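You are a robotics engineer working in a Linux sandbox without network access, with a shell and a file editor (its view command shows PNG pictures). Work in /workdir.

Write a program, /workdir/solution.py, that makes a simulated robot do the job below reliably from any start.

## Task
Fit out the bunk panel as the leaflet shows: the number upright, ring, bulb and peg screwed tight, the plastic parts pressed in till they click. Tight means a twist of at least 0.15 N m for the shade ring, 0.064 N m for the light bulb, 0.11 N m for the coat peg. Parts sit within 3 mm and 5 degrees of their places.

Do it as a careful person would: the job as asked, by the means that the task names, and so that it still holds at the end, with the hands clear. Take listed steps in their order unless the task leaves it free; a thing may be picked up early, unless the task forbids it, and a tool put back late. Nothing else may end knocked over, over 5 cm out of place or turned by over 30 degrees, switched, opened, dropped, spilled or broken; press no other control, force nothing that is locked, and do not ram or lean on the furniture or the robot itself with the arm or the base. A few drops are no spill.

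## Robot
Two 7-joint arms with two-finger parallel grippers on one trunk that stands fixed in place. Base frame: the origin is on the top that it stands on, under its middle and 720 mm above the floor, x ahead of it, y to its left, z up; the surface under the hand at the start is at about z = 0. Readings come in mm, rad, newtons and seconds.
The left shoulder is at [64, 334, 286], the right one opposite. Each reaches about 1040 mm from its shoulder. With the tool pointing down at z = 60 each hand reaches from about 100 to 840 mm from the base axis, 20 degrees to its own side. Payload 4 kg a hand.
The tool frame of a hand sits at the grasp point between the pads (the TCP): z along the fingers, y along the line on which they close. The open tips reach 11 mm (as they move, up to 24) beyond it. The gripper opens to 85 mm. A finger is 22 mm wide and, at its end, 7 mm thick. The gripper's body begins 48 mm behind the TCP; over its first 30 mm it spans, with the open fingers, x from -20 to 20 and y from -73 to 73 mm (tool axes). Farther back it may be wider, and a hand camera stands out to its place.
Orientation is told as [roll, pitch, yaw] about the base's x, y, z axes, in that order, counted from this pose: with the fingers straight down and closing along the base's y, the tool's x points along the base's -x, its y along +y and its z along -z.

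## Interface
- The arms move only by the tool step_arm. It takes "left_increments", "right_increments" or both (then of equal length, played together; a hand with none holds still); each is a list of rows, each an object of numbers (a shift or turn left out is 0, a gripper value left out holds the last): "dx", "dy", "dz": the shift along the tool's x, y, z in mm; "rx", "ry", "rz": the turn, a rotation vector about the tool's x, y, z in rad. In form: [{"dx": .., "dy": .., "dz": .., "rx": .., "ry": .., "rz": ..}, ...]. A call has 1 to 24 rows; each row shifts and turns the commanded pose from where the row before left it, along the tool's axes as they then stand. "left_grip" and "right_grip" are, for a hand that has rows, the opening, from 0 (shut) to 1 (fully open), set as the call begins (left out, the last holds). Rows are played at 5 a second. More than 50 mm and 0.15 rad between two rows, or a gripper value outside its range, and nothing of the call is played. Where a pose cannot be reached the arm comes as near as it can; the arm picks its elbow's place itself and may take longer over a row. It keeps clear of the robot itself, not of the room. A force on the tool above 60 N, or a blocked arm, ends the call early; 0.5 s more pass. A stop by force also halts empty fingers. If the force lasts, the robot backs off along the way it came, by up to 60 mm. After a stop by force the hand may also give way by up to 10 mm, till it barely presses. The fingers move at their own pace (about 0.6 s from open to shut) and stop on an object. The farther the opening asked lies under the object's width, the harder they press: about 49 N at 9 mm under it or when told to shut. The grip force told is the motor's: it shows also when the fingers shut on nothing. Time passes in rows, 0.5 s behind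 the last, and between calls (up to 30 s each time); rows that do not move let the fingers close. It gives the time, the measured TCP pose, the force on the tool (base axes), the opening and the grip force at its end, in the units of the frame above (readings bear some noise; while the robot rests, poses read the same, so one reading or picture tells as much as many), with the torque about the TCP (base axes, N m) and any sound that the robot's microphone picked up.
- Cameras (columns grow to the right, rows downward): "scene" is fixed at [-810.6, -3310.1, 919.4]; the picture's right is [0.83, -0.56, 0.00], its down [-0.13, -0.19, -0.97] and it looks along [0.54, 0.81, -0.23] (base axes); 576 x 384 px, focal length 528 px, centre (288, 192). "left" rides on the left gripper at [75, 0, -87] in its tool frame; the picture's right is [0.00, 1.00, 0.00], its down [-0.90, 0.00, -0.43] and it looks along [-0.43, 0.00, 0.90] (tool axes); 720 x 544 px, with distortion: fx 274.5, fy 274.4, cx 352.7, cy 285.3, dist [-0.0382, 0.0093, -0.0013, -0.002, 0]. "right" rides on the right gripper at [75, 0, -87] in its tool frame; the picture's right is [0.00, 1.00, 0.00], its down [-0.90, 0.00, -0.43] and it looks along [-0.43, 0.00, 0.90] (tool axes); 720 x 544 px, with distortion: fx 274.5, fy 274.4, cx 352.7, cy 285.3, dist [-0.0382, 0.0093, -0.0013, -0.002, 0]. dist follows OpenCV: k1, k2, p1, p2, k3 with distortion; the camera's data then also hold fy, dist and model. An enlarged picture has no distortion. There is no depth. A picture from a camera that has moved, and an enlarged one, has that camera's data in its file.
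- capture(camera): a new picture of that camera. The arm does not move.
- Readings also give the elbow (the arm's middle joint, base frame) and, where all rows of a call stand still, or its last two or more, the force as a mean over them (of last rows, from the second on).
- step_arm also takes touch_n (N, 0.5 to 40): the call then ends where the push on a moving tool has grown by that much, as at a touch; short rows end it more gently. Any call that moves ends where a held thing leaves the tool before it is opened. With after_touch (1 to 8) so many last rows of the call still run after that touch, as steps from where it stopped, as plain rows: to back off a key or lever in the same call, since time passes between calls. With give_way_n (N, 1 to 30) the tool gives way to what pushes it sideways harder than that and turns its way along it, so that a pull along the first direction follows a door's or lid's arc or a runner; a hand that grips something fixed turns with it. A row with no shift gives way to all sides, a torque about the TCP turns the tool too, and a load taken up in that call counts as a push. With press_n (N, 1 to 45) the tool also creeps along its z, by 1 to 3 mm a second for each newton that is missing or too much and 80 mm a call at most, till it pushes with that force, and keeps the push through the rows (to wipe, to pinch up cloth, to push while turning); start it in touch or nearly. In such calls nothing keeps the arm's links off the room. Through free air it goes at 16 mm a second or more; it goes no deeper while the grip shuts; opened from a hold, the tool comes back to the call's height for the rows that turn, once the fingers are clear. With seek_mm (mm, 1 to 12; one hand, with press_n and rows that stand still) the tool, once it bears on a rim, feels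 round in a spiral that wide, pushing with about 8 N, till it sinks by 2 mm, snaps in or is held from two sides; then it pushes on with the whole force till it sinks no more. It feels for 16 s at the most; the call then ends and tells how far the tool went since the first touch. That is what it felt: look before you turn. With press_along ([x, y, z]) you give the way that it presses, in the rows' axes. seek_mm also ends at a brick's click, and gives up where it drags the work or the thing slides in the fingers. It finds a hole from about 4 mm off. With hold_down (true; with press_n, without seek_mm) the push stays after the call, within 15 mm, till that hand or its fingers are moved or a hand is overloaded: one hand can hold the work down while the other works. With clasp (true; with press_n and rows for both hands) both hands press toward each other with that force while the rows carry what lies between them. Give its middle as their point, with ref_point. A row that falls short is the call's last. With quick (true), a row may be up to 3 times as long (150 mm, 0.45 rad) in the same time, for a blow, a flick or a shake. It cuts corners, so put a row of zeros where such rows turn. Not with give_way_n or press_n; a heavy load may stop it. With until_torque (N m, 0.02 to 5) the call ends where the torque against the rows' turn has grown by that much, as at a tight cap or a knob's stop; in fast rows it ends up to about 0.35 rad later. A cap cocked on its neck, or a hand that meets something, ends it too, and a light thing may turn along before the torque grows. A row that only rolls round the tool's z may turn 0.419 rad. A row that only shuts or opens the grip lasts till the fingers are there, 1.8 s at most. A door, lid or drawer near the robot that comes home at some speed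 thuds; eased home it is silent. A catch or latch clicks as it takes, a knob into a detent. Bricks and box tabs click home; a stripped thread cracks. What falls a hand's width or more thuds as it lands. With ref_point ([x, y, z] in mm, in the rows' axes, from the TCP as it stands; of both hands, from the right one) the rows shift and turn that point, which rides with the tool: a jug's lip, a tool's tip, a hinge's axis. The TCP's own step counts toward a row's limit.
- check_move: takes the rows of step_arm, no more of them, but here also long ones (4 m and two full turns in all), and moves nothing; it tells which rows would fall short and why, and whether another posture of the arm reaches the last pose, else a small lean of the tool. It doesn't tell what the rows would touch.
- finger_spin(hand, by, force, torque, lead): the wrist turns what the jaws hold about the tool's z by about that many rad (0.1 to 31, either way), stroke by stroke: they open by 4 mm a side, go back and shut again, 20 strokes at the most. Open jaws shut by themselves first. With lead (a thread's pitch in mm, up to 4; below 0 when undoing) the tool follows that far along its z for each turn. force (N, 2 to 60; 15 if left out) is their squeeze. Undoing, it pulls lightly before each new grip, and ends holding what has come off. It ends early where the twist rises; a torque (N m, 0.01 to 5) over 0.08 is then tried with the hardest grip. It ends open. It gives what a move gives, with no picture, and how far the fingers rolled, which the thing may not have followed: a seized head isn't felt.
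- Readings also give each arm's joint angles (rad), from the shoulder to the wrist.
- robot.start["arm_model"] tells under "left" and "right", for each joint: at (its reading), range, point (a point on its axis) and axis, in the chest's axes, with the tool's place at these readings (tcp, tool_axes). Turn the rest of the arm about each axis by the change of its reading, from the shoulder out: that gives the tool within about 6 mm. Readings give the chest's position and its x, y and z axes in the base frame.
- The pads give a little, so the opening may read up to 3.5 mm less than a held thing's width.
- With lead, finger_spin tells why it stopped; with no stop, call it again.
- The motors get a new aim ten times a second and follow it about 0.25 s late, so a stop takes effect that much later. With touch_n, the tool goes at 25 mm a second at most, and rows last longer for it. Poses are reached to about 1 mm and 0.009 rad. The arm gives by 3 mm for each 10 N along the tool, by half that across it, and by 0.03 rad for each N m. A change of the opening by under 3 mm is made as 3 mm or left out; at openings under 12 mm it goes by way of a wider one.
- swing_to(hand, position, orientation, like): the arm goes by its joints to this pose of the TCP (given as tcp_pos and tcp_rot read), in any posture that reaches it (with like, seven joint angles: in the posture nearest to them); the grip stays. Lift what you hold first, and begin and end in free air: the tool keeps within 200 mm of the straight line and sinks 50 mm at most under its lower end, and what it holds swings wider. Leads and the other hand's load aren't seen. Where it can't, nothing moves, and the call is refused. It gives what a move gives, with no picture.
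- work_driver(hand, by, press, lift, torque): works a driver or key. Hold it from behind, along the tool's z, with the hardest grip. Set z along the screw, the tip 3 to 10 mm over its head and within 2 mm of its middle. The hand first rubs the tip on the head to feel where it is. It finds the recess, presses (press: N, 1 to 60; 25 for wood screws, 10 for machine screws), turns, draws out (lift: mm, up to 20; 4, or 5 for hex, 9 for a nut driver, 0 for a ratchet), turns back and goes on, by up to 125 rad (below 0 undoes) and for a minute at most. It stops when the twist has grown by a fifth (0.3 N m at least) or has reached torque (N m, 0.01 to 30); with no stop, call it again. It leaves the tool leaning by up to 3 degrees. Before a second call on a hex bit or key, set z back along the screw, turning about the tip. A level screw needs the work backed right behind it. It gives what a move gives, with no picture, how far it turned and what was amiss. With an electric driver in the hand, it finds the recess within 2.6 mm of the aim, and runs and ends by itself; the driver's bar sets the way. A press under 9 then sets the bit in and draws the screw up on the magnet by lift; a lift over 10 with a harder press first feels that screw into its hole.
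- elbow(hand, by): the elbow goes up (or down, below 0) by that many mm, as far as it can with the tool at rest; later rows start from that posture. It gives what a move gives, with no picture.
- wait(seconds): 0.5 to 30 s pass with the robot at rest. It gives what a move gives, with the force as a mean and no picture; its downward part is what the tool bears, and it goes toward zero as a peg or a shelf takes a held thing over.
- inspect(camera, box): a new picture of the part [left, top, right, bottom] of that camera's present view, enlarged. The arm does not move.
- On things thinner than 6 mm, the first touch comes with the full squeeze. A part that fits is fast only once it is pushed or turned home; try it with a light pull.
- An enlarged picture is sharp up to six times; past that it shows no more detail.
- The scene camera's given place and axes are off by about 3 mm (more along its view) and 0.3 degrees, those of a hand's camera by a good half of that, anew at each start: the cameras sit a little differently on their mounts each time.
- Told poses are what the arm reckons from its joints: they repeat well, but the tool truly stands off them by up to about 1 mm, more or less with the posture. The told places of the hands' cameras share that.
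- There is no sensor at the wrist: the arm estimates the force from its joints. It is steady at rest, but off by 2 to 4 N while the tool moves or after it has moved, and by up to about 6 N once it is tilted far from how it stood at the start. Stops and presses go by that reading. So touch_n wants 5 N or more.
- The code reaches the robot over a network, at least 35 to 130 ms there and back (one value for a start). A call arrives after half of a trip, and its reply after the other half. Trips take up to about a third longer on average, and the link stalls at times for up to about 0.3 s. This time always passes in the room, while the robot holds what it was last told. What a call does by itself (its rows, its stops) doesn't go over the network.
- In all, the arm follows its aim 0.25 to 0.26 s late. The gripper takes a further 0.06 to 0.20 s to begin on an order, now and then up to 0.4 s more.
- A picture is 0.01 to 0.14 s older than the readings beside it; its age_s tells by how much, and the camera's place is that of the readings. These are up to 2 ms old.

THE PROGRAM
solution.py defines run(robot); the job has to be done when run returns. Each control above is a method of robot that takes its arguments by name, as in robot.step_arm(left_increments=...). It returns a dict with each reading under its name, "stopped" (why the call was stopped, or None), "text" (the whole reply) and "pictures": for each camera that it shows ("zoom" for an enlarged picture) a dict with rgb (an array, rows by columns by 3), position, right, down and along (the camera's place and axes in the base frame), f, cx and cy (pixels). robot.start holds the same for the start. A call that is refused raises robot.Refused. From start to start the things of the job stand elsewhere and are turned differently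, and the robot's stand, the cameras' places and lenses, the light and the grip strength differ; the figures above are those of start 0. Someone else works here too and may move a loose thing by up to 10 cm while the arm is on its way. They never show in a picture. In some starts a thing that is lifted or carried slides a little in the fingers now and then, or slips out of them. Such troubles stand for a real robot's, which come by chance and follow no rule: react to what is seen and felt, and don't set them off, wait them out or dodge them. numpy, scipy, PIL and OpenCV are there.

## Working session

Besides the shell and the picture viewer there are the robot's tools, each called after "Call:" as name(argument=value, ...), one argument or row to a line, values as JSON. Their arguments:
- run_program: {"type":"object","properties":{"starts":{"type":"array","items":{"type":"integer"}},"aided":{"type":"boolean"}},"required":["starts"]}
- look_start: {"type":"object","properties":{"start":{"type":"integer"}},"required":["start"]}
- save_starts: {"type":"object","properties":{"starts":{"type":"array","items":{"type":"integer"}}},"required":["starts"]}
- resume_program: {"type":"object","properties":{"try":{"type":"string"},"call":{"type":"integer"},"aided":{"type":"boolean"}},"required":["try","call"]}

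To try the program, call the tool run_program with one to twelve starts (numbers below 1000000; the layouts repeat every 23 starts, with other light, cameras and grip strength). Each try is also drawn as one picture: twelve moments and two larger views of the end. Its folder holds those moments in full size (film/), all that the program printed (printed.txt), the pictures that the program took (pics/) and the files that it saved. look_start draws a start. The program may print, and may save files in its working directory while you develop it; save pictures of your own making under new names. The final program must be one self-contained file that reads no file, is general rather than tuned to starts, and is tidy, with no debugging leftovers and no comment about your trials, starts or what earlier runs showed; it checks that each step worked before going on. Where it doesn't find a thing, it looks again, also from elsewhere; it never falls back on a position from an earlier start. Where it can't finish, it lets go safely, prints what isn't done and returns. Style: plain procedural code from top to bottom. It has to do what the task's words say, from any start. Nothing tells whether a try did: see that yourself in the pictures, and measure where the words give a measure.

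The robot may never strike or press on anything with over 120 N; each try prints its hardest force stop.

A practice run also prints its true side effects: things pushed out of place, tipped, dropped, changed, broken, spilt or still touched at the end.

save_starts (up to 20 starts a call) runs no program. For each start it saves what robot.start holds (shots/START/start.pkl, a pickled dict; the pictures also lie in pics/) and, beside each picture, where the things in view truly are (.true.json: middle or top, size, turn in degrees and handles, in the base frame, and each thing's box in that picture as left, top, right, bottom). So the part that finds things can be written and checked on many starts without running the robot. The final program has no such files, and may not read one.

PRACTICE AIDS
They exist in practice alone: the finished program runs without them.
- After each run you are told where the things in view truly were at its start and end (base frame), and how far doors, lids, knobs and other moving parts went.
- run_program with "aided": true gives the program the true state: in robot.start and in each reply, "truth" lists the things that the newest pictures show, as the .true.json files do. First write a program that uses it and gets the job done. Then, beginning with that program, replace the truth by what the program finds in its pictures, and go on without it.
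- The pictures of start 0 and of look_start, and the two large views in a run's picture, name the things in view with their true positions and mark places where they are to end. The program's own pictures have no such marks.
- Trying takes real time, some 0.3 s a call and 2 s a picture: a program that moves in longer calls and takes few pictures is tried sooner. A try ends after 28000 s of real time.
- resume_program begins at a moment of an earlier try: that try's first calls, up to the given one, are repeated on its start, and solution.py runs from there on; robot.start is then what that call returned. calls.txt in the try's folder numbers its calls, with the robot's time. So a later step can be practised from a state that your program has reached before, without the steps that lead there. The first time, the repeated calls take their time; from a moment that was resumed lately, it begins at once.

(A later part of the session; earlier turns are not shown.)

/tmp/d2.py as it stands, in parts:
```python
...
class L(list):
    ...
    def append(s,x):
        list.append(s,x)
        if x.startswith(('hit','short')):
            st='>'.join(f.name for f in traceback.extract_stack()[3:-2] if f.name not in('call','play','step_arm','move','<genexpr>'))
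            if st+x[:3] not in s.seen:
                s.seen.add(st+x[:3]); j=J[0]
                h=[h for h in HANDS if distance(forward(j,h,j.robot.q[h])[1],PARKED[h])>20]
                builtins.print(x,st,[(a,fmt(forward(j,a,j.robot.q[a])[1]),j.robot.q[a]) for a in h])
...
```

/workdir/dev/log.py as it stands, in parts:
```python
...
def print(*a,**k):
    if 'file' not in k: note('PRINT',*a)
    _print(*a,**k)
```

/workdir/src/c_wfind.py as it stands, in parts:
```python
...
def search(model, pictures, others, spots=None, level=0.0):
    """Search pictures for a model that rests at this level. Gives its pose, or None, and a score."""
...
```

```bash
cd /workdir && cat src/h_handle.py src/i_fit.py
```

```text
# ---------------------------------------------------------------- finding a part again

def level_at(job, point):
    """The height of the top on which a loose part at this point lies."""
    for base, half, top in (("panel", (150, 100), PANEL_TOP), ("block", (122, 72), 18.0)):
        if base in job.places and np.all(np.abs(apply(inverse(job.places[base]), point)[:2]) < half):
            return top
    return 0.0


def settled(job, name, pose):
    """The pose let down on the top that the part rests on."""
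    model, seat = SHAPES[name], job.places["panel"] @ SEATS[name].poses[0]
    if tilt(pose) < 0.2 and np.linalg.norm((pose - seat)[:2, 3]) < 5 and pose[2, 3] < seat[2, 3] + SEATS[name].entry:
        return pose
    if tilt(pose) < 0.2 and (name == "bulb" or name in IN_BLOCK):
        return shift(z=4 - pose[2, 3]) @ pose
    return shift(z=level_at(job, apply(pose, model.middle)) - apply(pose, model.corners)[:, 2].min()) @ pose


def seen_again(job, name, picture):
    """Measure a thing near its known place. Tells whether it is still there."""
    model, old, others = SHAPES[name], job.places[name], scenery(job, name)
    middle, guesses = apply(old, model.middle), [old]
    if name not in IN_BLOCK or tilt(old) > 0.2:
        guesses.append(search(model, [picture], others, [middle[:2]], level_at(job, middle))[0])
    pose, agreement = max((measure(model, settled(job, name, guess), [picture], STEADY, others, reach=5.0)
                           for guess in guesses if guess is not None), key=lambda entry: entry[1])
    there = agreement > 0.55 and np.linalg.norm(apply(pose, model.middle) - middle) < 30
    if there:
        job.places[name] = nearest_twin(name, pose, old)
    return there


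def find_again(job, name, near):
    """Look for a thing round a point, and failing that all over the table."""
    job.places.pop(name, None)
    job.read.discard(name)
    directions = [Z] + [sight_line(heading, 1.15) for heading in np.arange(8) * np.pi / 4]
    pictures = []
    if near is not None:
        pictures.append(look_at(job, name, near * [1, 1, 0] + 30 * Z, directions, 270, 170))
    for x in (300, 230, 370, None):
        if pictures and locate(job, name, pictures):
            return
        if x is not None:
            pictures = survey(job, x)
    raise Trouble(f"the {name} was not found")


def look_from_aside(job, name):
    """Learn from a low view which end of a module is its face, or how the holder's plug is turned."""
    pose = job.places[name]
    headings = np.arctan2(pose[1, 2], pose[0, 2]) + np.array([0, 0.4, -0.4] if name in MODULES else [0, 0.8, 1.6, 2.4])
    directions = [sight_line(heading + back, elevation) for elevation in (0.75, 0.87, 1.0)
                  for heading in headings for back in (0, np.pi)]
    picture = look_at(job, name, apply(pose, (15 if name in MODULES else 8) * Z), directions, 200, 50)
    if not seen_again(job, name, picture):
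        return find_again(job, name, pose[:3, 3])
    turned = (turned_by_face if name in MODULES else turned_by_plug)(job.places[name], picture)
    if turned is not None:
        job.places[name] = turned
        job.read.add(name)


# ---------------------------------------------------------------- taking a part

def approach(job, name):
    """Bring a hand before a part, ready to take it. Gives the plan."""
    for _ in range(7):
        if name not in job.places:
            find_again(job, name, None)
        pose = job.places[name]
        unread = abs(pose[2, 2]) < 0.5 if name in MODULES else name == "holder" and tilt(pose) < 0.1
        if unread and name not in job.read:
            look_from_aside(job, name)
            continue
        plan = plan_fitting(job, name, pose) or plan_staging(job, name, pose)
        if plan is None:
            raise Trouble(f"no way to take the {name}")
        travel(job, plan.hand, pose @ plan.grip @ shift(z=-APPROACH))
        picture = take_picture(job, plan.hand, apply(pose, SHAPES[name].corners), 20)
        if not seen_again(job, name, picture):
            find_again(job, name, pose[:3, 3])
            continue
        if tilt(job.places[name]) < 0.1 and name == "tile":
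            turned = turned_by_number(job.places[name], picture)
            if turned is None:
                raise Trouble("the number could not be read")
            job.places[name] = turned
        if abs(job.places[name][2, 2]) > 0.9 and name in MODULES:
            job.places[name] = turned_by_face(job.places[name], picture)
        if name == "holder" and max(tilt(pose), tilt(job.places[name])) < 0.1:
            job.places[name][:3, :3] = pose[:3, :3]
        if distance(pose, job.places[name]) < 8 and angle_between(pose, job.places[name]) < 0.2:
            return plan
    raise Trouble(f"the {name} could not be lined up")


def back_off(job, hand, length=APPROACH):
    go(job, hand, tool_pose(job, hand) @ shift(z=-length), pace=15)


def holding(job):
    return job.held is not None and abs(finger_gap(job, job.held.hand) - job.held.width) < 2.0


def take(job, name, plan):
    """Close the fingers on a part and lift it."""
    hand, pose = plan.hand, job.places[name]
    tool = pose @ plan.grip
    move(job, hand, tool @ shift(z=5 - APPROACH), opening=plan.opening)
    stopped = move(job, hand, tool, pace=5, touch_n=9)["stopped"]
    if not stopped:
        set_fingers(job, hand, plan.width - (6 if name == "bulb" else 12))
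    if stopped or abs(finger_gap(job, hand) - plan.width) > 3.5:
        set_fingers(job, hand, plan.opening)
        go(job, hand, tool @ shift(z=-APPROACH), pace=15)
        raise Trouble(f"the fingers missed the {name}")
    job.held = SimpleNamespace(name=name, hand=hand, width=finger_gap(job, hand), origin=job.places.pop(name),
                               grip=inverse(pose) @ tool_pose(job, hand), clicks=job.clicks)
    go(job, hand, shift(z=35) @ tool, pace=8)


# ---------------------------------------------------------------- placing a part

IN_FINGERS = np.array([3, 0.5, 2.5, 0.02, 0.1, 0.02])


def held_pose(job):
    return tool_pose(job, job.held.hand) @ inverse(job.held.grip)


def measure_held(job, picture):
    """Measure how the held part sits in the fingers."""
    held, tool = job.held, tool_pose(job, job.held.hand)
    pose, agreement = max((measure(SHAPES[held.name], held_pose(job), [picture], IN_FINGERS * share, scenery(job),
                                   axes=tool, reach=7.0 * share) for share in (0.4, 1.0)), key=lambda entry: entry[1])
    if agreement < 0.3:
        raise Trouble(f"the {held.name} was not seen in the fingers")
    held.grip = inverse(pose) @ tool


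def assembly(job):
    """A model of the panel with the parts that are fitted."""
    parts = [(SHAPES[name], inverse(job.places["panel"]) @ job.places[name]) for name in ("panel", *job.fitted)]
    edges = [model.edges @ pose[:3, :3].T + np.outer([1, 0, 0, 0], pose[:3, 3]) for model, pose in parts]
    return SimpleNamespace(edges=np.vstack(edges), middle=SHAPES["panel"].middle,
                           solids=[solid(apply(pose, body.points)) for model, pose in parts for body in model.solids])


def measure_base(job, base, picture, slack):
    """Measure the panel or the stand, which may be about `slack` mm off its known place."""
    model, riders = (assembly(job), job.fitted) if base == "panel" else (SHAPES[base], [])
    others = scenery(job, base, *riders) + ([(SHAPES[job.held.name], held_pose(job))] if job.held else [])
    spread = np.array([slack, slack, 0.8, 0.002, 0.002, slack / 200])
    pose, agreement = measure(model, job.places[base], [picture], spread, others, reach=1 + 2 * slack)
    if agreement < 0.45:
        raise Trouble(f"the {base} was not seen")
    change = pose @ inverse(job.places[base])
    for name in (base, *riders):
        job.places[name] = change @ job.places[name]


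def line_up(job, base, seats, height):
    """Hold the part this high over one of its seats, as a picture shows both. Gives that seat's pose."""
    held = job.held

    def tool_for(seat):
        return shift(z=height) @ base_pose(job, base) @ seat @ held.grip

    seat = seats[0]
    for _ in range(4):
        travel(job, held.hand, tool_for(seat))
        if not holding(job):
            raise Trouble(f"the {held.name} slipped out")
        corners = SHAPES[held.name].corners
        picture = take_picture(job, held.hand, np.vstack([apply(held_pose(job), corners),
                                                          apply(base_pose(job, base) @ seat, corners)]), 35)
        measure_held(job, picture)
        if base is not None:
            measure_base(job, base, take_picture(job, held.hand) if base == "panel" else picture, 4.0)
            measure_base(job, base, picture, 0.7)
        here = tool_pose(job, held.hand)
        seat = min(seats, key=lambda seat: angle_between(here, tool_for(seat))
                   + 10 * (posture(job, held.hand, tool_for(seat)) is None))
        if distance(here, tool_for(seat)) < 4 and angle_between(here, tool_for(seat)) < 0.08:
            return base_pose(job, base) @ seat
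    raise Trouble(f"the {held.name} could not be lined up")


def hover(job, goal, height):
    """Hold the part this high over its goal, as exactly as the arm can."""
    tool = shift(z=height) @ goal @ job.held.grip
    for slack in (0.2, 1.2):
        if distance(tool_pose(job, job.held.hand), tool) > slack:
            move(job, job.held.hand, tool, pace=4)


def let_go(job, spare):
    """Open the fingers, note where the part is left, and back off."""
    held = job.held
    job.places[held.name], job.held = held_pose(job), None
    set_fingers(job, held.hand, held.width + spare)
    back_off(job, held.hand)


def set_down(job, base, seat):
    """Stand or lay the held part at this pose on the stand or, with no base, on the table."""
    held = job.held
    goal = line_up(job, base, [seat], 28 if base else 12)
    hover(job, goal, 22 if base else 6)
    move(job, held.hand, shift(z=-1.0) @ goal @ held.grip, pace=2.5, touch_n=6)
    if distance(held_pose(job), goal) > 4:
        go(job, held.hand, shift(z=30) @ tool_pose(job, held.hand), pace=8)
        raise Trouble(f"the {held.name} met something")
    let_go(job, 18)
    job.places[held.name] = goal


# ---------------------------------------------------------------- fitting

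THREADS = {"ring": (2.0, 0.25), "bulb": (2.8, 0.1), "peg": (1.0, 0.17)}  # pitch, and the twist to end with
CLICKING = ("holder", "frame", *MODULES, "cover", "tile")


def press(job, hand, force, rows=6, **options):
    """Push straight down with this force."""
    along = tool_pose(job, hand)[:3, :3].T @ -Z
    return play(job, hand, [{}] * rows, press_n=force, press_along=along.tolist(), **(options or {"give_way_n": 3}))


def press_till_click(job, hand, most):
    """Press harder and harder, up to this force, and ease off again. Tells whether there was a click."""
    clicks, force = job.clicks, 0
    while force < most and job.clicks == clicks:
        force += 15
        press(job, hand, force)
    if force == 45 and job.clicks == clicks:
        move(job, hand, shift(z=-3) @ tool_pose(job, hand), pace=1)
    for easier in (30, 18, 9, 3):
        if easier < force:
            press(job, hand, easier, 4)
    return job.clicks > clicks


def press_on_top(job, hand, name):
    """Press a part with the finger tips. Tells whether it clicked."""
    pose, clicks = job.places[name], job.clicks
    point = apply(pose, [BAY_PITCH / 2 * (name == "frame"), 0, SHAPES[name].corners[:, 2].max()])
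    gap = 40 if name == "cover" else 0
    tools = [shift(*point) @ turn(Z, heading_of(pose) + yaw) @ DOWN @ shift(z=-tip_reach(gap))
             for yaw in np.arange(0, 2 * np.pi, np.pi if name in ("frame", "cover") else np.pi / 6)]
    tool = min(tools, key=lambda tool: angle_between(tool, tool_pose(job, hand))
               + min(awkwardness(job, hand, shift(z=3) @ tool, (gap,), name), 99))
    set_fingers(job, hand, gap)
    travel(job, hand, shift(z=14) @ tool)
    move(job, hand, shift(z=-12) @ tool, pace=3, touch_n=7)
    if job.clicks == clicks:
        press_till_click(job, hand, 45)
    go(job, hand, shift(z=APPROACH) @ tool, pace=15)
    return job.clicks > clicks


def height_over(job, goal):
    return held_pose(job)[2, 3] - goal[2, 3]


def lower(job, goal, height):
    """Lower the held part to this height over its goal, or till it bears."""
    hand = job.held.hand
    move(job, hand, shift(z=height - height_over(job, goal)) @ tool_pose(job, hand), pace=2.5, touch_n=7)
    if not holding(job):
        raise Trouble(f"the {job.held.name} slipped out")


def insert(job, seat, height):
    """Bring the held part into its seat, down to this height over its goal or till it bears. Gives the goal."""
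    held, entry = job.held, SEATS[job.held.name].entry
    for askew in (0, 0, 4, -4, 8, -8) if held.name == "holder" else (0, 0, 0):
        goal = line_up(job, "panel", [seat, *seats_for(job, held.name)], entry + 8)
        hover(job, goal @ turn(Z, np.radians(askew)), entry + 2)
        lower(job, goal, height)
        if height_over(job, goal) > entry - 2.5:
            press(job, held.hand, 12)
            if height_over(job, goal) > entry - 2.5:
                press(job, held.hand, 10, seek_mm=4)
            press(job, held.hand, 3, 4)
        if height_over(job, goal) < entry - 2.5:
            return goal
        go(job, held.hand, shift(z=entry + 8) @ goal @ held.grip, pace=5)
    raise Trouble(f"the {held.name} did not go in")


def screw(job, goal):
    """Let the held part stand on its thread, take it squarely and turn it till it is tight."""
    name, hand, width = job.held.name, job.held.hand, job.held.width
    lead, torque = THREADS[name]
    pose, job.held = held_pose(job), None
    job.places[name] = pose
    set_fingers(job, hand, width + 9)
    side = shift(*pose[:3, 3]) @ turn(Z, heading_of(tool_pose(job, hand) @ DOWN))
    go(job, hand, grip_pose(side, 0, -GRIPPING[name].tips, width), pace=4)
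    for _ in range(4):
        stopped = call(job, "finger_spin", hand=hand, by=20.0, force=20.0, torque=torque, lead=lead)["stopped"]
        if stopped:
            break
    set_fingers(job, hand, width + 12)
    back_off(job, hand)
    if "twist" not in str(stopped):
        raise Trouble(f"the {name} did not get tight ({stopped})")


def try_bay(job, goal):
    """Learn which way round the loose frame lies: a module meets a catch only in its own bay.

    If the held module does, the frame is pressed home, else the module is put back. Tells which.
    """
    held = job.held
    job.read.add("frame")
    if height_over(job, goal) > 5:
        let_go(job, 9)
        if not press_on_top(job, held.hand, "frame") and job.clicks == held.clicks:
            raise Trouble("the frame did not click")
        return True
    job.fitted.remove("frame")
    job.places["frame"] = job.places["frame"] @ turn(Z, np.pi)
    go(job, held.hand, shift(z=25) @ tool_pose(job, held.hand), pace=5)
    set_down(job, None, held.origin)
    return False


def check_seated(job, name, hand):
    """Make sure from a picture that a part sits in its place, and note it as fitted."""
    picture = take_picture(job, hand, apply(job.places[name], SHAPES[name].corners), 45)
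    measure_base(job, "panel", take_picture(job, hand), 4.0)
    measure_base(job, "panel", picture, 0.7)
    goal = min((job.places["panel"] @ seat for seat in seats_for(job, name)),
               key=lambda seat: angle_between(seat, job.places[name]))
    pose, agreement = measure(SHAPES[name], shift(z=2) @ goal, [picture], np.array([1, 1, 3, 0.03, 0.03, 0.03]),
                              scenery(job, name))
    if agreement < 0.5 or distance(pose, goal) > 2.8 or tilt(pose) > 0.08:
        raise Trouble(f"the {name} does not sit in its place")
    job.places[name] = job.places["panel"] @ SEATS[name].poses[0] if name == "frame" else goal
    job.fitted.append(name)


def seat_part(job, plan):
    """Put the held part in its seat and make it fast."""
    name, hand = job.held.name, job.held.hand
    trial = name in ("frame", *MODULES) and "frame" not in job.read
    goal = insert(job, plan.seat, (0 if name == "frame" else 3) if trial else -4)
    clicked = job.clicks > job.held.clicks
    if name in THREADS:
        screw(job, goal)
    elif trial and name != "frame":
        if not try_bay(job, goal):
            return
        if not press_on_top(job, hand, name):
            raise Trouble(f"the {name} did not click")
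    elif name in CLICKING and not trial:
        clicked = clicked or press_till_click(job, hand, 30)
        let_go(job, 9)
        if not (clicked or press_on_top(job, hand, name)):
            raise Trouble(f"the {name} did not click")
    else:
        if name != "frame":
            press_till_click(job, hand, 15)
        let_go(job, 9)
    check_seated(job, name, hand)


def free_hand(job):
    """Put back what is held, or note that it is gone, and leave the hand clear."""
    held = job.held
    if holding(job):
        go(job, held.hand, shift(z=40) @ tool_pose(job, held.hand), pace=8)
        travel(job, held.hand, shift(z=30) @ held.origin @ held.grip)
        move(job, held.hand, shift(z=-10) @ held.origin @ held.grip, pace=2.5, touch_n=6)
        let_go(job, 12)
    else:
        job.places[held.name], job.held = held_pose(job), None
        set_fingers(job, held.hand, held.width + 12)
        back_off(job, held.hand)


def recover(job, name):
    """After a trouble, empty the hand and see where the part is."""
    if job.held is not None:
        name = job.held.name
        free_hand(job)
    find_again(job, name, job.places[name][:3, 3] if name in job.places else None)


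def fit(job, name):
    """Take a part and bring it a step nearer to being fitted."""
    plan = approach(job, name)
    take(job, name, plan)
    if plan.base == "panel":
        seat_part(job, plan)
    else:
        set_down(job, plan.base, plan.seat)


def fit_all(job):
    """Fit the parts in the leaflet's order. Stops at one that won't go on."""
    goes, troubled = dict.fromkeys(SEATS, 0), False
    while len(job.fitted) < len(SEATS):
        name = next(name for name in SEATS if name not in job.fitted)
        goes[name] += 1
        if goes[name] > 10:
            return
        try:
            if troubled:
                recover(job, name)
            troubled, job.setbacks = False, max(0, goes[name] - 3)
            fit(job, name)
        except (Trouble, job.robot.Refused) as trouble:
            print(f"Trying again: {trouble}.")
            troubled = True


def finish(job):
    """Let go, take the hands clear and tell what is left to do."""
    try:
        if job.held is not None:
            free_hand(job)
        for hand in HANDS:
            travel(job, hand, PARKED[hand])
    except (Trouble, job.robot.Refused) as trouble:
        print(f"The arms are not parked: {trouble}.")
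    left = [name for name in SEATS if name not in job.fitted]
    print("Not fitted: " + ", ".join(left) + "." if left else "All parts are fitted.")


def begin(robot):
    job = SimpleNamespace(robot=robot, readings=dict(robot.start), arms=robot.start["arm_model"],
                          chest=np.array(robot.start["chest position"]), places={}, fitted=[], read=set(), spots=[],
                          clicks=0, held=None, camera_error={hand: np.eye(4) for hand in HANDS},
                          random=np.random.default_rng(0), setbacks=0)
    job.parked = {hand: arm_spheres(job, hand, pose, hand_spheres(85)[-7:], posture(job, hand, pose))
                  for hand, pose in PARKED.items()}
    job.mount = {hand: inverse(tool_pose(job, hand)) @ camera_pose(robot.start["pictures"][hand]) for hand in HANDS}
    job.lenses = {hand: lens_of(robot.start["pictures"][hand]) for hand in HANDS}
    return job


def run(robot):
    job = begin(robot)
    try:
        first_look(job)
        fit_all(job)
    except (Trouble, robot.Refused) as trouble:
        print(f"Stopped: {trouble}.")
    finish(job)
```

```bash
cd /workdir && cat dev/log.py dev/t_sim.py dev/resume.py dev/ed.py
```

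```text
# ================= development only
import warnings; warnings.simplefilter("ignore")
import time as _time, traceback as _tb, pickle as _pickle, os as _os
_LOG=open('log.txt','w'); _N=[0]; _K=[0]; _T=[0.0]
def note(*a):
    print('[%d %.0f]'%(_N[0],_T[0]),*a,file=_LOG,flush=True)
def _fmt(T):
    if T is None: return 'None'
    e=Rotation.from_matrix(T[:3,:3]).as_euler('xyz',degrees=True); return '(%.1f %.1f %.1f | %.1f %.1f %.1f)'%(*T[:3,3],*e)
_call=call
def call(job,control,**k):
    _N[0]+=1
    hand=k.get('hand') or ('left' if 'left_increments' in k else 'right')
    opts={a:(round(b,3) if isinstance(b,float) else b) for a,b in k.items() if not a.endswith('increments') and a not in('hand','position','orientation','like','press_along')}
    try: r=_call(job,control,**k)
    except Exception as e:
        note('  REFUSED',control,opts,e); raise
    _T[0]=r['time']
    extra={a:b for a,b in r.items() if not a.startswith(('left','right','chest','head')) and a not in('text','time','pictures','stopped','truth') and b}
    rel=''
    if job.held is not None and 'panel' in job.places: rel=' part'+_fmt(inverse(job.places['panel'])@held_pose(job))
    quiet=control=='swing_to' or not opts
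    note('    .' if quiet and not r['stopped'] and not extra else '   ',control,hand[0],len(k.get(hand+'_increments',[])),opts,'->',r[hand+'_tcp_pos'],'F',r[hand+'_wrist_force'],'M',r[hand+'_torque'],'gap',r[hand+'_finger_gap'],r[hand+'_grip_force'],rel,(r['stopped'] or '')[:100].replace('the force on the tool changed by as much as was asked','touch').split(';')[0],{a:b for a,b in extra.items() if not a.startswith('stopped')} or '')
    if control=='finger_spin' or 'seek_mm' in k or 'sound' in r['text'] or 'click' in r['text']:
        note('      TEXT',' | '.join(l for l in r['text'].split('\n') if not l.startswith(('left_','right_','chest','time'))))
    return r
_take_picture=take_picture
def take_picture(job,hand,*a,**k):
    _N[0]+=1; p=_take_picture(job,hand,*a,**k); p.n=_N[0]; note('    . picture',hand[0],'f %.0f'%p.f); return p
def _overlay(tag,pic,items,others=()):
    im=np.ascontiguousarray(pic.rgb[:,:,::-1].astype(np.uint8))
    for m,T in items:
        P,n,w=visible_edges(m,T,pic,[o for o in others if o[0] is not m or distance(o[1],T)>1])
        for p,ww in zip(project(pic,apply(T,P)),w):
            cv2.circle(im,tuple((p*8).round().astype(int).tolist()),5,(255,0,255) if ww==1 else (0,255,255),-1,cv2.LINE_AA,3)
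    cv2.imwrite('o%03d_%s.jpg'%(pic.n,tag.replace(' ','_')),im,[1,88])
_measure=measure; _LAST=[0]
def measure(*a,**k):
    r=_measure(*a,**k); _LAST[0]=max(_LAST[0],r[1]); return r
def _traced(name,after=None,before=None):
    f=globals()[name]
    def g(job,*a,**k):
        t=_time.process_time(); _LAST[0]=0
        b=before(job,*a) if before else None
        try: r=f(job,*a,**k)
        except Trouble as e:
            note(name,'TROUBLE',e); raise
        if after: note(name,after(job,r,b,*a),'cpu %.1f'%(_time.process_time()-t))
        return r
    globals()[name]=g
def _plan(job,r,b,name,pose):
    if r is None: return name+' None'
    g=base_pose(job,r.base)@r.seat
    return '%s %s cost %.1f open %.0f lean %.0f/%.0f base %s from %s to %s'%(name,r.hand,r.cost,r.opening,np.degrees(lean_of(pose@r.grip)),np.degrees(lean_of(g@r.grip)),r.base,_fmt(pose),_fmt(g))
for _f in ('take','line_up','set_down','seat_part','recover','travel'): _traced(_f,None)
_traced('look_from_aside',lambda job,r,b,name:'%s %s %s'%(name,name in job.read,_fmt(job.places[name])))
_pf=plan_fitting
_traced('plan_staging',_plan)
def _seen(job,r,b,name,pic):
    _overlay('seen_'+name,pic,[(SHAPES[name],job.places[name])],scenery(job,name))
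    return '%s %s agree %.2f %s -> %s'%(name,r,_LAST[0],_fmt(b),_fmt(job.places[name]))
_traced('seen_again',_seen,lambda job,name,pic:job.places[name])
def _held(job,r,b,pic):
    _overlay('held_'+job.held.name,pic,[(SHAPES[job.held.name],held_pose(job))],scenery(job))
    return '%s agree %.2f change in tool %s'%(job.held.name,_LAST[0],_fmt(shift(*(inverse(job.held.grip)-inverse(b))[:3,3])@turn(Z,0)@_rot(inverse(job.held.grip)@b)))
def _rot(T):
    T=T.copy(); T[:3,3]=0; return T
_traced('measure_held',_held,lambda job,pic:job.held.grip)
def _base(job,r,b,base,pic,slack):
    h=[(SHAPES[job.held.name],held_pose(job))] if job.held else []
    _overlay('base_'+(job.held.name if h else ''),pic,h+[(assembly(job) if base=='panel' else SHAPES[base],job.places[base])],h+scenery(job,base,*(job.fitted if base=='panel' else [])))
    return '%s agree %.2f change %s'%(base,_LAST[0],_fmt(inverse(b)@job.places[base]))
_traced('measure_base',_base,lambda job,base,pic,slack:job.places[base])
_traced('approach',lambda job,r,b,name:_plan(job,r,b,name,job.places[name]))
_traced('find_again',lambda job,r,b,name,near:name+_fmt(job.places[name]))
_traced('first_look',lambda job,r,b:'\n'+'\n'.join('   %s %s'%(k,_fmt(v)) for k,v in job.places.items())+'\n'+str({h:_fmt(e) for h,e in job.camera_error.items()})+' missing %s'%[k for k in SHAPES if k not in job.places])
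def _save(job,tag):
    d={k:v for k,v in vars(job).items() if k not in('robot','readings')}
    _pickle.dump(d,open('job_%03d_%s.pkl'%(_N[0],tag.replace(' ','_')),'wb'))
_fit=fit
def fit(job,name):
    note('=====',name); _save(job,name); return _fit(job,name)
_run=run
def run(robot):
    try: _run(robot)
    except Exception: note(_tb.format_exc()); print(_tb.format_exc().strip().split('\n')[-1])
def _lw(job,r,b,hand,goal,spheres,margin):
    if r is None: return 'None'
    return '%d poses z %s'%(len(r),' '.join('%.0f'%p[2,3] for p in r[::max(1,len(r)//8)]))
_traced('low_way',_lw)
_POSE=[None]
_measure2=measure
def measure(*a,**k):
    r=_measure2(*a,**k); _POSE[0]=(r,a); return r
_check_seated=check_seated
def check_seated(job,name,hand):
    try: return _check_seated(job,name,hand)
    finally:
        (pose,ag),a=_POSE[0]
        if a[0] is SHAPES[name]:
            note('seated',name,'%.2f'%ag,_fmt(inverse(shift(z=-2)@a[1])@pose)); _overlay('seated_'+name,a[2][0],[(SHAPES[name],pose)],scenery(job,name))
_print=print
def print(*a,**k):
    if 'file' not in k: note('PRINT',*a)
    _print(*a,**k)
"""kinematic dry run of the whole program with the vision stubbed"""
exec(open('/workdir/dev/tv.py').read())
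np.set_printoptions(precision=2,suppress=True,linewidth=200)
ST=pickle.load(open('/workdir/shots/0/start.pkl','rb'))
class Refused(Exception): pass
class Fake:
    Refused=Refused
    def __init__(s,job): s.job=job; s.q={}; s.gap={h:85.0 for h in HANDS}; s.width=None; s.t=0; s.bad=[]; s.high=0; s.calls=0
    def put(s,h,T,gap=85.0): s.q[h]=posture(s.job,h,T); s.gap[h]=gap
    def reply(s,stopped=None,heard=None):
        r={'stopped':stopped,'heard':heard,'time':s.t}; s.calls+=1
        for h in HANDS:
            T=forward(s.job,h,s.q[h])[1]
            r.update({h+'_tcp_pos':T[:3,3],h+'_tcp_rot':Rotation.from_matrix((T@DOWN)[:3,:3]).as_euler('xyz'),h+'_joint angles':s.q[h],h+'_finger_gap':s.gap[h]})
        return r
    def check(s,h,q):
        job=s.job; T=forward(job,h,q)[1]
        r=room_at(job,h,T,hand_spheres(round(s.gap[h])),[s.name]+(['panel','frame'] if s.name in ('frame',*MODULES) else []),joints=q)
        if r<-1.5 and r!=-100: s.bad.append('hit%.0f(%s)'%(r,s.name))
        if job.held is not None and job.held.hand==h:
            s.high=max(s.high,apply(T@inverse(job.held.grip),SHAPES[job.held.name].corners)[:,2].min())
    def step_arm(s,**k):
        h='left' if 'left_increments' in k else 'right'; rows=k[h+'_increments']; s.t+=0.7+0.2*len(rows)
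        if h+'_grip' in k: s.gap[h]=max(k[h+'_grip']*85,s.width or 0)
        T=forward(s.job,h,s.q[h])[1]
        for row in rows:
            v=np.array([row.get(a,0.0) for a in ('dx','dy','dz','rx','ry','rz')])
            assert np.linalg.norm(v[:3])<=50 and np.linalg.norm(v[3:])<=0.15
            if not v.any(): continue
            T=T@nudge(v); q=follow(s.job,h,s.q[h],T)
            if q is None: s.bad.append('short(%s)'%s.name); break
            s.q[h]=q; s.check(h,q)
        return s.reply(heard='snap' if k.get('press_n',0)>=30 and (s.job.held is None or s.rng.random()<.5) else None)
    def swing_to(s,hand,position,orientation,like):
        s.t+=1+np.abs(np.array(like)-s.q[hand]).max()
        for q in np.linspace(s.q[hand],like,12): s.check(hand,q)
        s.q[hand]=np.array(like); return s.reply()
    def finger_spin(s,**k): s.t+=100; return s.reply('twist')
def mkjob(places,spots,seed=0):
    job=SimpleNamespace(readings={},arms=ST['arm_model'],chest=np.array(ST['chest position']),mount={h:MOUNT for h in HANDS},held=None,camera_error={h:np.eye(4) for h in HANDS},places=dict(places),spots=spots,fitted=[],read=set(),clicks=0)
    job.robot=Fake(job); job.robot.rng=np.random.default_rng(seed); job.robot.name=None
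    for h in HANDS: job.robot.put(h,PARKED[h])
    job.readings=job.robot.reply(); return job
def from_pickle(f):
    J=pickle.load(open(f,'rb')); job=mkjob(J['places'],J['spots']); job.fitted=J['fitted']; job.read=J['read']; return job
_mk=mkjob
def mkjob(places,spots,seed=0):
    job=_mk(places,spots,seed); job.random=np.random.default_rng(seed); job.setbacks=0
    job.parked={hand:arm_spheres(job,hand,pose,hand_spheres(85)[-7:],posture(job,hand,pose)) for hand,pose in PARKED.items()}
    return job
# ---- stubs
def take_picture(job,hand,*a,**k): job.robot.t+=0.5; return SimpleNamespace(pose=tool_pose(job,hand)@MOUNT)
def seen_again(job,name,pic): return True
def measure_held(job,pic): pass
def measure_base(job,*a): pass
def turned_by_number(p,pic): return p
def turned_by_plug(p,pic): return p
def turned_by_face(p,pic): return p
def find_again(job,name,near):
    look_at(job,name,job.places[name][:3,3]*[1,1,0]+30*Z,[Z]+[sight_line(h,1.15) for h in np.arange(8)*np.pi/4],270,170)
def check_seated(job,name,hand):
    job.places[name]=job.places['panel']@SEATS[name].poses[0]; job.fitted.append(name)
_lower=lower
def lower(job,goal,height):
    h=max(height,0)
    if job.held.name in MODULES and height>0 and job.robot.rng.random()<.5: h=9.5
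    _lower(job,goal,h)
_take=take
def take(job,name,plan):
    job.robot.width=plan.width; job.robot.name=name; _take(job,name,plan); job.robot.width=None
    job.trace.append('%s%s%.0f/%.0f'%(name[:3],plan.hand[0].upper(),np.degrees(lean_of(job.held.origin@plan.grip)),np.degrees(lean_of(base_pose(job,plan.base)@plan.seat@plan.grip))))
_fly=fly
def fly(job,hand,goal,heights,detours=0):
    r=_fly(job,hand,goal,heights,detours)
    if r and (job.held is not None or detours): job.robot.bad.append(('LADEN%s'%job.held.name[:3] if job.held else '')+('rrt%d'%detours if detours else 'fly%d'%heights[0]))
    return r
def layout(s,seed=None):
    """true layout s; with a seed the loose parts are turned and shifted at random"""
    rng=np.random.default_rng(seed or 0); T=TRUE[s]; pl={}
    full=pickle.load(open('/workdir/dev/layouts.pkl','rb'))[s]
    for k,p in full.items(): pl[k]=p
    tmp=SimpleNamespace(places=pl)
    if seed:
        for k in SEATS:
            if k in IN_BLOCK: continue
            m=SHAPES[k]; old=pl.pop(k); c=apply(old,m.middle)*[1,1,0]
            for _ in range(50):
                p=shift(*(c+np.r_[rng.uniform(-70,70,2),0]))@turn(Z,rng.uniform(0,6.28))@shift(*-c)@old
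                if k in MODULES and rng.random()<.5: p=p@END_FOR_END
                pts=apply(p,m.edges[::6,0])
                if on_table(pts) and clearance(tmp,pts,np.zeros(len(pts)))>18 and apply(p,m.middle)[0]>20: break
            else: p=old
            pl[k]=p
    spots=[(x,y) for x in range(160,560,60) for y in range(-600,601,60) if clearance(tmp,np.array([[x,y,5.]]),np.array([50.]))>0]
    return pl,spots
def dry(pl,spots,seed=0,tag=''):
    job=mkjob(pl,spots,seed); job.trace=[]; t=time.time(); msgs=[]
    globals()['print']=lambda *a,**k: msgs.append(a[0].replace('Trying again: ',''))
    try: fit_all(job); finish(job)
    finally: del globals()['print']
    from collections import Counter
    print(tag,'cpu %.0f sim %.0f high %.0f takes %d'%(time.time()-t,job.robot.t,job.robot.high,len(job.trace)),dict(Counter(job.robot.bad)),dict(Counter(msgs[:-1])),msgs[-1][:26],flush=True)
    return job
if __name__=='__main__' and 't_sim' in sys.argv[0]:
    for a in sys.argv[1:]:
        s,_,seed=a.partition(':'); job=dry(*layout(int(s),int(seed or 0)),seed=int(seed or 0)+int(s),tag=a)
"""usage: resume.py jobpickle -> prints python source that defines _resumed(robot)"""
import sys,base64,zlib
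b=base64.b64encode(zlib.compress(open(sys.argv[1],'rb').read())).decode()
n=int(sys.argv[1].split('job_')[1][:3])
print('''
def _resumed(robot):
    import base64,zlib
    d=_pickle.loads(zlib.decompress(base64.b64decode(%r)))
    _N[0]=%d
    job=SimpleNamespace(**d); job.robot=robot; job.readings=dict(robot.start)
    return job
'''%(b,n))
def sub(f,*pairs):
    f='/workdir/'+f; s=open(f).read()
    for a,b in pairs:
        assert a in s,(f,a)
        s=s.replace(a,b)
    open(f,'w').write(s)
def redef(f,name,new):
    """replace the top-level function `name` by new text"""
    import re
    f='/workdir/'+f; s=open(f).read(); a=s.index('def %s('%name)
    m=re.search(r'\n\n\n(?=\S)',s[a:]); b=a+m.start() if m else len(s.rstrip('\n'))
    s=s[:a]+new.strip('\n')+s[b:] if new.strip() else s[:a].rstrip('\n')+s[b:]
    open(f,'w').write(s)
```

```bash
cd /workdir && cat dev/t_geo.py dev/tv.py | head -80; for d in runs/021_start*; do grep -B7 "TROUBLE the bulb met" $d/log.txt | cut -c1-230 | head -9; done | head -40
```

```text
exec(open('/workdir/dev/tv.py').read())
np.set_printoptions(precision=2,suppress=True,linewidth=200)
def run_job(d,which=-1):
    return pickle.load(open(sorted(glob.glob(d+'/job_*.pkl'))[which],'rb'))
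def pic_hands(d):
    import re
    return {int(m.group(1)):('left' if m.group(2)=='l' else 'right') for m in (re.match(r'\[(\d+) \d+\] +\. picture (.)',l) for l in open(d+'/log.txt')) if m}
def run_pic(d,n,gap=85.2,J=None):
    H=pic_hands(d); J=J or run_job(d,0); fs=sorted(glob.glob(d+'/pics/*_zoom.png'))
    f=fs[len(fs)-len(H)+list(H).index(n)]; h=H[n]
    p=loadpic(f,gap,J['camera_error'][h]); p.hand=h; p.tool=p.told@inverse(J['mount'][h]); return p
"""offline helpers"""
import sys,json,glob,pickle,os,time
src=''.join(open(f).read() for f in sorted(glob.glob('/workdir/src/*.py')))
exec(src)
MOUNT=np.eye(4); MOUNT[:3]=np.column_stack([[0,1,0],[-0.9026,0,-0.4305],[-0.4305,0,0.9026],[74.8,0,-87.6]])
def loadpic(f,gap=85.2,err=np.eye(4)):
    f=f[:-4] if f.endswith('.png') else f
    d=json.load(open(f+'.json')); rgb=cv2.imread(f+'.png')[:,:,::-1].astype(np.float32)
    if 'dist' in d:
        K=np.array([[d['f'],0,d['cx']-.5],[0,d['fy'],d['cy']-.5],[0,0,1]]); rgb=cv2.undistort(rgb,K,np.array(d['dist']))
    told=camera_pose(d)
    return SimpleNamespace(rgb=rgb,f=d['f'],told=told,centre=np.array([d['cx'],d['cy']])-.5,pose=told@err,tool=told@inverse(MOUNT),gripper=gripper_solids(gap),colours=None)
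def overlay(pic,items,s=1,grip=False,others=()):
    im=cv2.resize(pic.rgb[:,:,::-1].astype(np.uint8),None,fx=s,fy=s,interpolation=cv2.INTER_CUBIC)
    for m,T in items:
        P,n,w=visible_edges(m,T,pic,others)
        for p,ww in zip(project(pic,apply(T,P)),w):
            cv2.circle(im,tuple((((p+.5)*s-.5)*8).round().astype(int).tolist()),6,(255,0,255) if ww==1 else (0,255,255),-1,cv2.LINE_AA,3)
    if grip:
        for b in pic.gripper:
            cv2.polylines(im,[cv2.convexHull((project(pic,apply(pic.tool,b.points))*s).astype(np.int32))],True,(0,255,0),1)
    return im
def grid(ims,cols,out='/workdir/v/a.png',w=None):
    if w: ims=[cv2.resize(i,(w,int(w*i.shape[0]/i.shape[1])),interpolation=cv2.INTER_AREA) for i in ims]
    H=max(i.shape[0] for i in ims);W=max(i.shape[1] for i in ims)
    ims=[np.pad(i,((0,H-i.shape[0]),(0,W-i.shape[1]),(0,0))) for i in ims]
    while len(ims)%cols: ims.append(ims[0]*0)
    cv2.imwrite(out,np.vstack([np.hstack(ims[i:i+cols]) for i in range(0,len(ims),cols)]))
def P(x,y,yaw,z=0): return shift(x,y,z)@turn(Z,np.radians(yaw))
def fmt(T):
    e=Rotation.from_matrix(T[:3,:3]).as_euler('xyz',degrees=True); return '(%.1f %.1f %.1f | %.1f %.1f %.1f)'%(*T[:3,3],*e)
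TRUE={}
for s in range(23):
    TRUE[s]={}
    for c in ['scene','left','right']:
        for t in json.load(open(f'/workdir/shots/{s}/pics/000_{c}.true.json'))['things']: TRUE[s][t['name']]=t
NAMES={'panel':'bunk panel','leaflet':'leaflet','block':'slotted block','stand':'bulb stand','holder':'lamp holder','shade':'lamp shade','ring':'shade ring','bulb':'light bulb','frame':'module frame','orange module':'touch switch module','blue module':'wide port module','black module':'slim port module','cover':'cover plate','peg':'coat peg','tile':'bed number tile','ledge':'phone ledge'}
def survey_sets():
    out={}
    for d in sorted(glob.glob('/workdir/runs/00[78]_start*')):
        s=int(d.split('start')[1]); out[s]=sorted(glob.glob(d+'/pics/*_zoom.png'))
    return out
[154 397]     . picture r f 458
[154 397] measure_held bulb agree 0.88 change in tool (1.6 -0.1 1.0 | -0.1 0.1 -0.2) cpu 0.0
[154 397] measure_base stand agree 0.93 change (-0.6 -0.2 0.1 | -0.0 0.0 0.2) cpu 0.0
[154 397] measure_base stand agree 0.93 change (0.0 0.0 0.1 | -0.0 0.0 0.0) cpu 0.0
[155 398]     step_arm r 2 {} -> [368.0, -7.2, 86.0] F [0.0, 0.8, -1.6] M [0.0, -0.07, -0.11] gap 45.2 22.8  part(-215.0 -53.1 25.5 | 0.4 0.3 -96.1)  {'head pan, tilt': [0.4, 1.187]}
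[156 399]     step_arm r 10 {'touch_n': 6} -> [367.3, -6.8, 82.5] F [-1.3, 1.2, -0.6] M [-0.09, -0.2, -0.16] gap 45.2 22.8  part(-214.5 -52.5 22.1 | 0.5 0.3 -96.0) stopped in row 4 (right hand): touch {'head pan, tilt': [0.4, 1.18
[157 400]     step_arm r 4 {} -> [367.2, -6.6, 112.6] F [-0.4, 1.8, -0.8] M [-0.1, 0.1, -0.34] gap 45.2 23.2  part(-214.4 -52.5 52.2 | 0.5 0.3 -96.0)  {'head pan, tilt': [0.4, 1.187]}
[157 400] set_down TROUBLE the bulb met something
--
[119 346]     . picture l f 454
[119 346] measure_held bulb agree 0.86 change in tool (0.9 -0.1 -0.2 | 0.0 -0.6 0.0) cpu 0.0
[119 346] measure_base stand agree 0.91 change (0.2 0.0 -0.2 | -0.0 -0.0 0.1) cpu 0.0
[119 346] measure_base stand agree 0.91 change (-0.0 0.0 -0.1 | -0.0 -0.0 0.0) cpu 0.0
[120 347]     step_arm l 2 {} -> [375.3, -101.0, 84.5] F [1.3, -0.9, 0.3] M [0.28, 0.08, 0.19] gap 45.2 28.7  part(208.7 81.5 25.1 | 0.0 -0.2 0.1)  {'head pan, tilt': [0.023, 1.152]}
[121 348]     step_arm l 10 {'touch_n': 6} -> [375.2, -101.4, 80.8] F [1.8, -0.2, 0.5] M [0.23, 0.19, 0.1] gap 45.2 28.2  part(209.4 81.7 21.5 | 0.3 -0.4 -0.0) stopped in row 5 (left hand): touch {'head pan, tilt': [0.023, 1.152]}
[122 350]     step_arm l 4 {} -> [375.6, -100.9, 111.0] F [0.5, -0.7, -0.2] M [0.3, 0.08, 0.27] gap 45.2 28.3  part(208.4 81.6 51.6 | -0.2 0.1 0.0)  {'head pan, tilt': [0.023, 1.152]}
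[122 350] set_down TROUBLE the bulb met something
[153 397]     . picture r f 504
[153 397] measure_held bulb agree 0.87 change in tool (0.6 0.1 1.1 | -0.1 -1.0 -0.1) cpu 0.0
[153 397] measure_base stand agree 0.87 change (0.7 0.9 -0.0 | -0.0 0.0 -0.1) cpu 0.0
[153 397] measure_base stand agree 0.88 change (0.0 0.0 -0.0 | -0.0 0.0 0.0) cpu 0.0
[154 398]     . step_arm r 2 {} -> [371.2, -413.2, 85.5] F [-0.5, 0.7, 0.5] M [-0.39, -0.14, 0.02] gap 44.4 20.5  part(220.2 79.8 24.0 | 0.4 -0.1 150.6)  
[155 400]     step_arm r 10 {'touch_n': 6} -> [371.3, -413.5, 82.5] F [0.3, -0.3, 0.7] M [-0.27, -0.19, 0.06] gap 44.4 19.7  part(220.6 79.9 21.0 | 0.3 -0.0 150.6) stopped in row 4 (right hand): touch 
[156 401]     . step_arm r 4 {} -> [371.4, -413.6, 112.4] F [1.3, 1.0, -2.3] M [-0.18, -0.21, 0.06] gap 44.4 19.6  part(220.8 80.1 50.9 | 0.4 -0.0 150.6)  
[156 401] set_down TROUBLE the bulb met something
```

```bash
cd /workdir && grep -h -A1 "finger_spin" runs/021_start46/log.txt | cut -c1-420 | head -12; cat dev/e13.py; ls runs/021_start46 | grep -v jpg | head -40
```

```text
[112 290]     finger_spin r 0 {'by': 20.0, 'force': 20.0, 'torque': 0.25, 'lead': 2.0} -> [391.4, -110.5, 73.3] F [-2.2, 0.9, 2.3] M [-0.09, -0.47, -0.14] gap 54.1 0.0   {'head pan, tilt': [-0.286, 1.098], 'fingers rolled': 16.581, 'strokes': 6}
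[112 290]       TEXT head pan, tilt: [-0.286, 1.098] | fingers rolled: 16.581 | strokes: 6
[113 317]     finger_spin r 0 {'by': 20.0, 'force': 20.0, 'torque': 0.25, 'lead': 2.0} -> [390.6, -110.6, 72.7] F [-1.2, 1.7, -0.6] M [-0.07, -0.19, -0.05] gap 53.6 0.0  the twist at the wrist rose to the torque asked for {'head pan, tilt': [-0.286, 1.098], 'fingers rolled': 2.077, 'strokes': 3}
[113 317]       TEXT head pan, tilt: [-0.286, 1.098] | fingers rolled: 2.077 | strokes: 3 | stopped: the twist at the wrist rose to the torque asked for
--
[174 488]     finger_spin r 0 {'by': 20.0, 'force': 20.0, 'torque': 0.1, 'lead': 2.8} -> [390.4, -110.7, 95.1] F [-1.2, 1.6, -0.4] M [-0.07, -0.12, -0.07] gap 64.5 0.0   {'head pan, tilt': [-0.286, 1.098], 'fingers rolled': 16.232, 'strokes': 6}
[174 488]       TEXT head pan, tilt: [-0.286, 1.098] | fingers rolled: 16.232 | strokes: 6
[175 515]     finger_spin r 0 {'by': 20.0, 'force': 20.0, 'torque': 0.1, 'lead': 2.8} -> [390.2, -110.5, 95.4] F [-1.3, 1.3, -2.7] M [0.0, -0.24, -0.17] gap 64.5 0.2  the twist at the wrist rose to the torque asked for {'head pan, tilt': [-0.286, 1.098], 'fingers rolled': 2.513, 'strokes': 3}
[175 515]       TEXT head pan, tilt: [-0.286, 1.098] | fingers rolled: 2.513 | strokes: 3 | stopped: the twist at the wrist rose to the torque asked for
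--
[494 1097]     finger_spin l 0 {'by': 20.0, 'force': 20.0, 'torque': 0.17, 'lead': 1.0} -> [264.4, -205.1, 74.1] F [1.7, 1.7, -0.8] M [-0.17, 0.31, 0.09] gap 43.9 0.0   {'head pan, tilt': [-0.286, 1.098], 'fingers rolled': 16.057, 'strokes': 6}
[494 1097]       TEXT head pan, tilt: [-0.286, 1.098] | fingers rolled: 16.057 | strokes: 6
def _run(robot):
    job=begin(robot)
    for h in HANDS: travel(job,h,PARKED[h])
    h='left'; T=shift(250,-200,150)@turn(Z,0)@DOWN
    travel(job,h,T)
    for yaw in (1.0,1.0,-2.5):
        T=T@turn(Z,yaw); move(job,h,T); note(joints_now(job,h),job.readings['left_elbow'],_fmt(tool_pose(job,h)))
        r=call(job,'elbow',hand=h,by=300); note(joints_now(job,h),job.readings['left_elbow'],_fmt(tool_pose(job,h)),posture(job,h,T)); note(r['text'][:300])
    for d in (30,30,60):
        T=shift(d,0,0)@T; swing(job,h,T,posture(job,h,T)); note(_fmt(tool_pose(job,h)),_fmt(T))
calls.txt
film
film.png
job_040_holder.pkl
job_075_shade.pkl
job_096_ring.pkl
job_117_bulb.pkl
job_134_bulb.pkl
job_157_bulb.pkl
job_179_frame.pkl
job_197_orange_module.pkl
job_215_orange_module.pkl
job_230_orange_module.pkl
job_254_frame.pkl
job_269_frame.pkl
job_291_orange_module.pkl
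job_313_blue_module.pkl
job_328_blue_module.pkl
job_348_blue_module.pkl
job_372_black_module.pkl
job_391_black_module.pkl
job_414_cover.pkl
job_428_cover.pkl
job_459_peg.pkl
job_476_peg.pkl
job_499_tile.pkl
job_516_tile.pkl
job_539_left_bracket.pkl
job_560_right_bracket.pkl
job_584_ledge.pkl
log.txt
pics
printed.txt
solution.py
```

```bash
cd /workdir && cat > /tmp/q.py <<'E'
import glob,re
from collections import defaultdict
R=defaultdict(list)
for d in sorted(glob.glob('runs/021_start*')):
    name=None; last=None
    for l in open(d+'/log.txt'):
        m=re.search(r'===== (.*)',l)
        if m: name=m.group(1); last=None
        m=re.search(r"press_n.* part\((\S+) (\S+) (\S+) \| (\S+) (\S+) (\S+)\)",l)
        if m: last=m.groups()
        m=re.search(r"seated (.*?) (\d\.\d\d) \((\S+) (\S+) (\S+) ",l)
        if m and last: R[name].append('%s/%s'%(last[2],m.group(5)))
for k,v in R.items(): print(k,' '.join(v))
E
python3 /tmp/q.py; grep -h "seek_mm" runs/021_start*/log.txt | cut -c1-260 | head
```

```text
holder 11.1/0.5 10.2/0.7 10.8/0.8 10.9/1.4 9.9/0.4 10.1/0.6 10.1/0.6 10.1/0.9 10.5/1.0 8.9/1.4 11.6/0.3 10.0/0.3
shade 33.4/0.9 32.8/0.7 33.1/0.8 33.3/0.8 32.7/0.6 32.7/0.6 32.8/1.4 33.3/0.7 32.3/0.7 34.7/3.0 32.7/1.0 32.7/0.3
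frame 9.9/0.2 11.0/0.4
orange module 14.0/0.9 14.2/0.7 21.0/0.9
blue module 13.8/0.3 14.2/1.0 14.5/0.7 17.7/0.4 14.1/0.6 17.6/0.3
black module 14.0/0.3 14.4/0.6 14.1/0.2 13.9/0.1 14.2/0.6 13.9/0.2
cover 28.4/1.2 27.7/0.7 27.5/1.1 27.6/1.2 27.1/0.7 27.7/0.8
tile 11.1/-0.9 11.8/-0.4 12.0/-0.5 11.6/-0.6 11.4/-0.5 12.6/-0.7
left bracket 7.2/-1.5 8.2/-0.2 8.0/-0.8 8.6/-0.7 7.7/-1.7 8.7/-1.0
right bracket 8.0/-0.9 9.1/0.0 7.5/-0.7 7.9/-0.4 8.0/-0.9 10.1/0.4
ledge 23.8/-0.7 23.2/-0.1 22.8/0.2 23.2/-0.5 22.0/-0.3 22.2/1.1
ring 39.9/-0.0
[57 154]     step_arm r 6 {'press_n': 10, 'seek_mm': 4} -> [341.0, 297.6, 62.6] F [-0.2, -1.2, 2.7] M [0.04, -0.18, 0.0] gap 25.1 45.2  part(-102.2 46.7 11.0 | 3.1 -0.8 88.1) stopped in row 6 (right hand): it sank and bears again, or is held from two sides {'t
[540 1257]     step_arm l 6 {'press_n': 10, 'seek_mm': 4} -> [249.2, 125.3, 79.2] F [2.1, -1.8, 0.8] M [0.23, 0.51, -0.12] gap 8.8 57.5  part(84.3 -54.9 7.6 | 0.7 -0.0 -0.4) stopped in row 6 (left hand): it sank and bears again, or is held from two sides {'the
[425 968]     step_arm l 6 {'press_n': 10, 'seek_mm': 4} -> [341.6, 2.0, 62.8] F [0.4, 0.1, 1.2] M [-0.14, 0.07, 0.01] gap 32.0 58.6  part(101.0 47.8 19.7 | -0.4 0.3 180.0) stopped in row 6 (left hand): it sank and bears again, or is held from two sides {'the 
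[386 870]     step_arm r 6 {'press_n': 10, 'seek_mm': 4} -> [344.6, -285.6, 62.8] F [0.9, -1.5, 1.4] M [-0.05, 0.17, -0.06] gap 31.9 50.3  part(101.3 47.6 19.6 | -0.6 -0.6 -179.8) stopped in row 6 (right hand): it sank and bears again, or is held from two side
```

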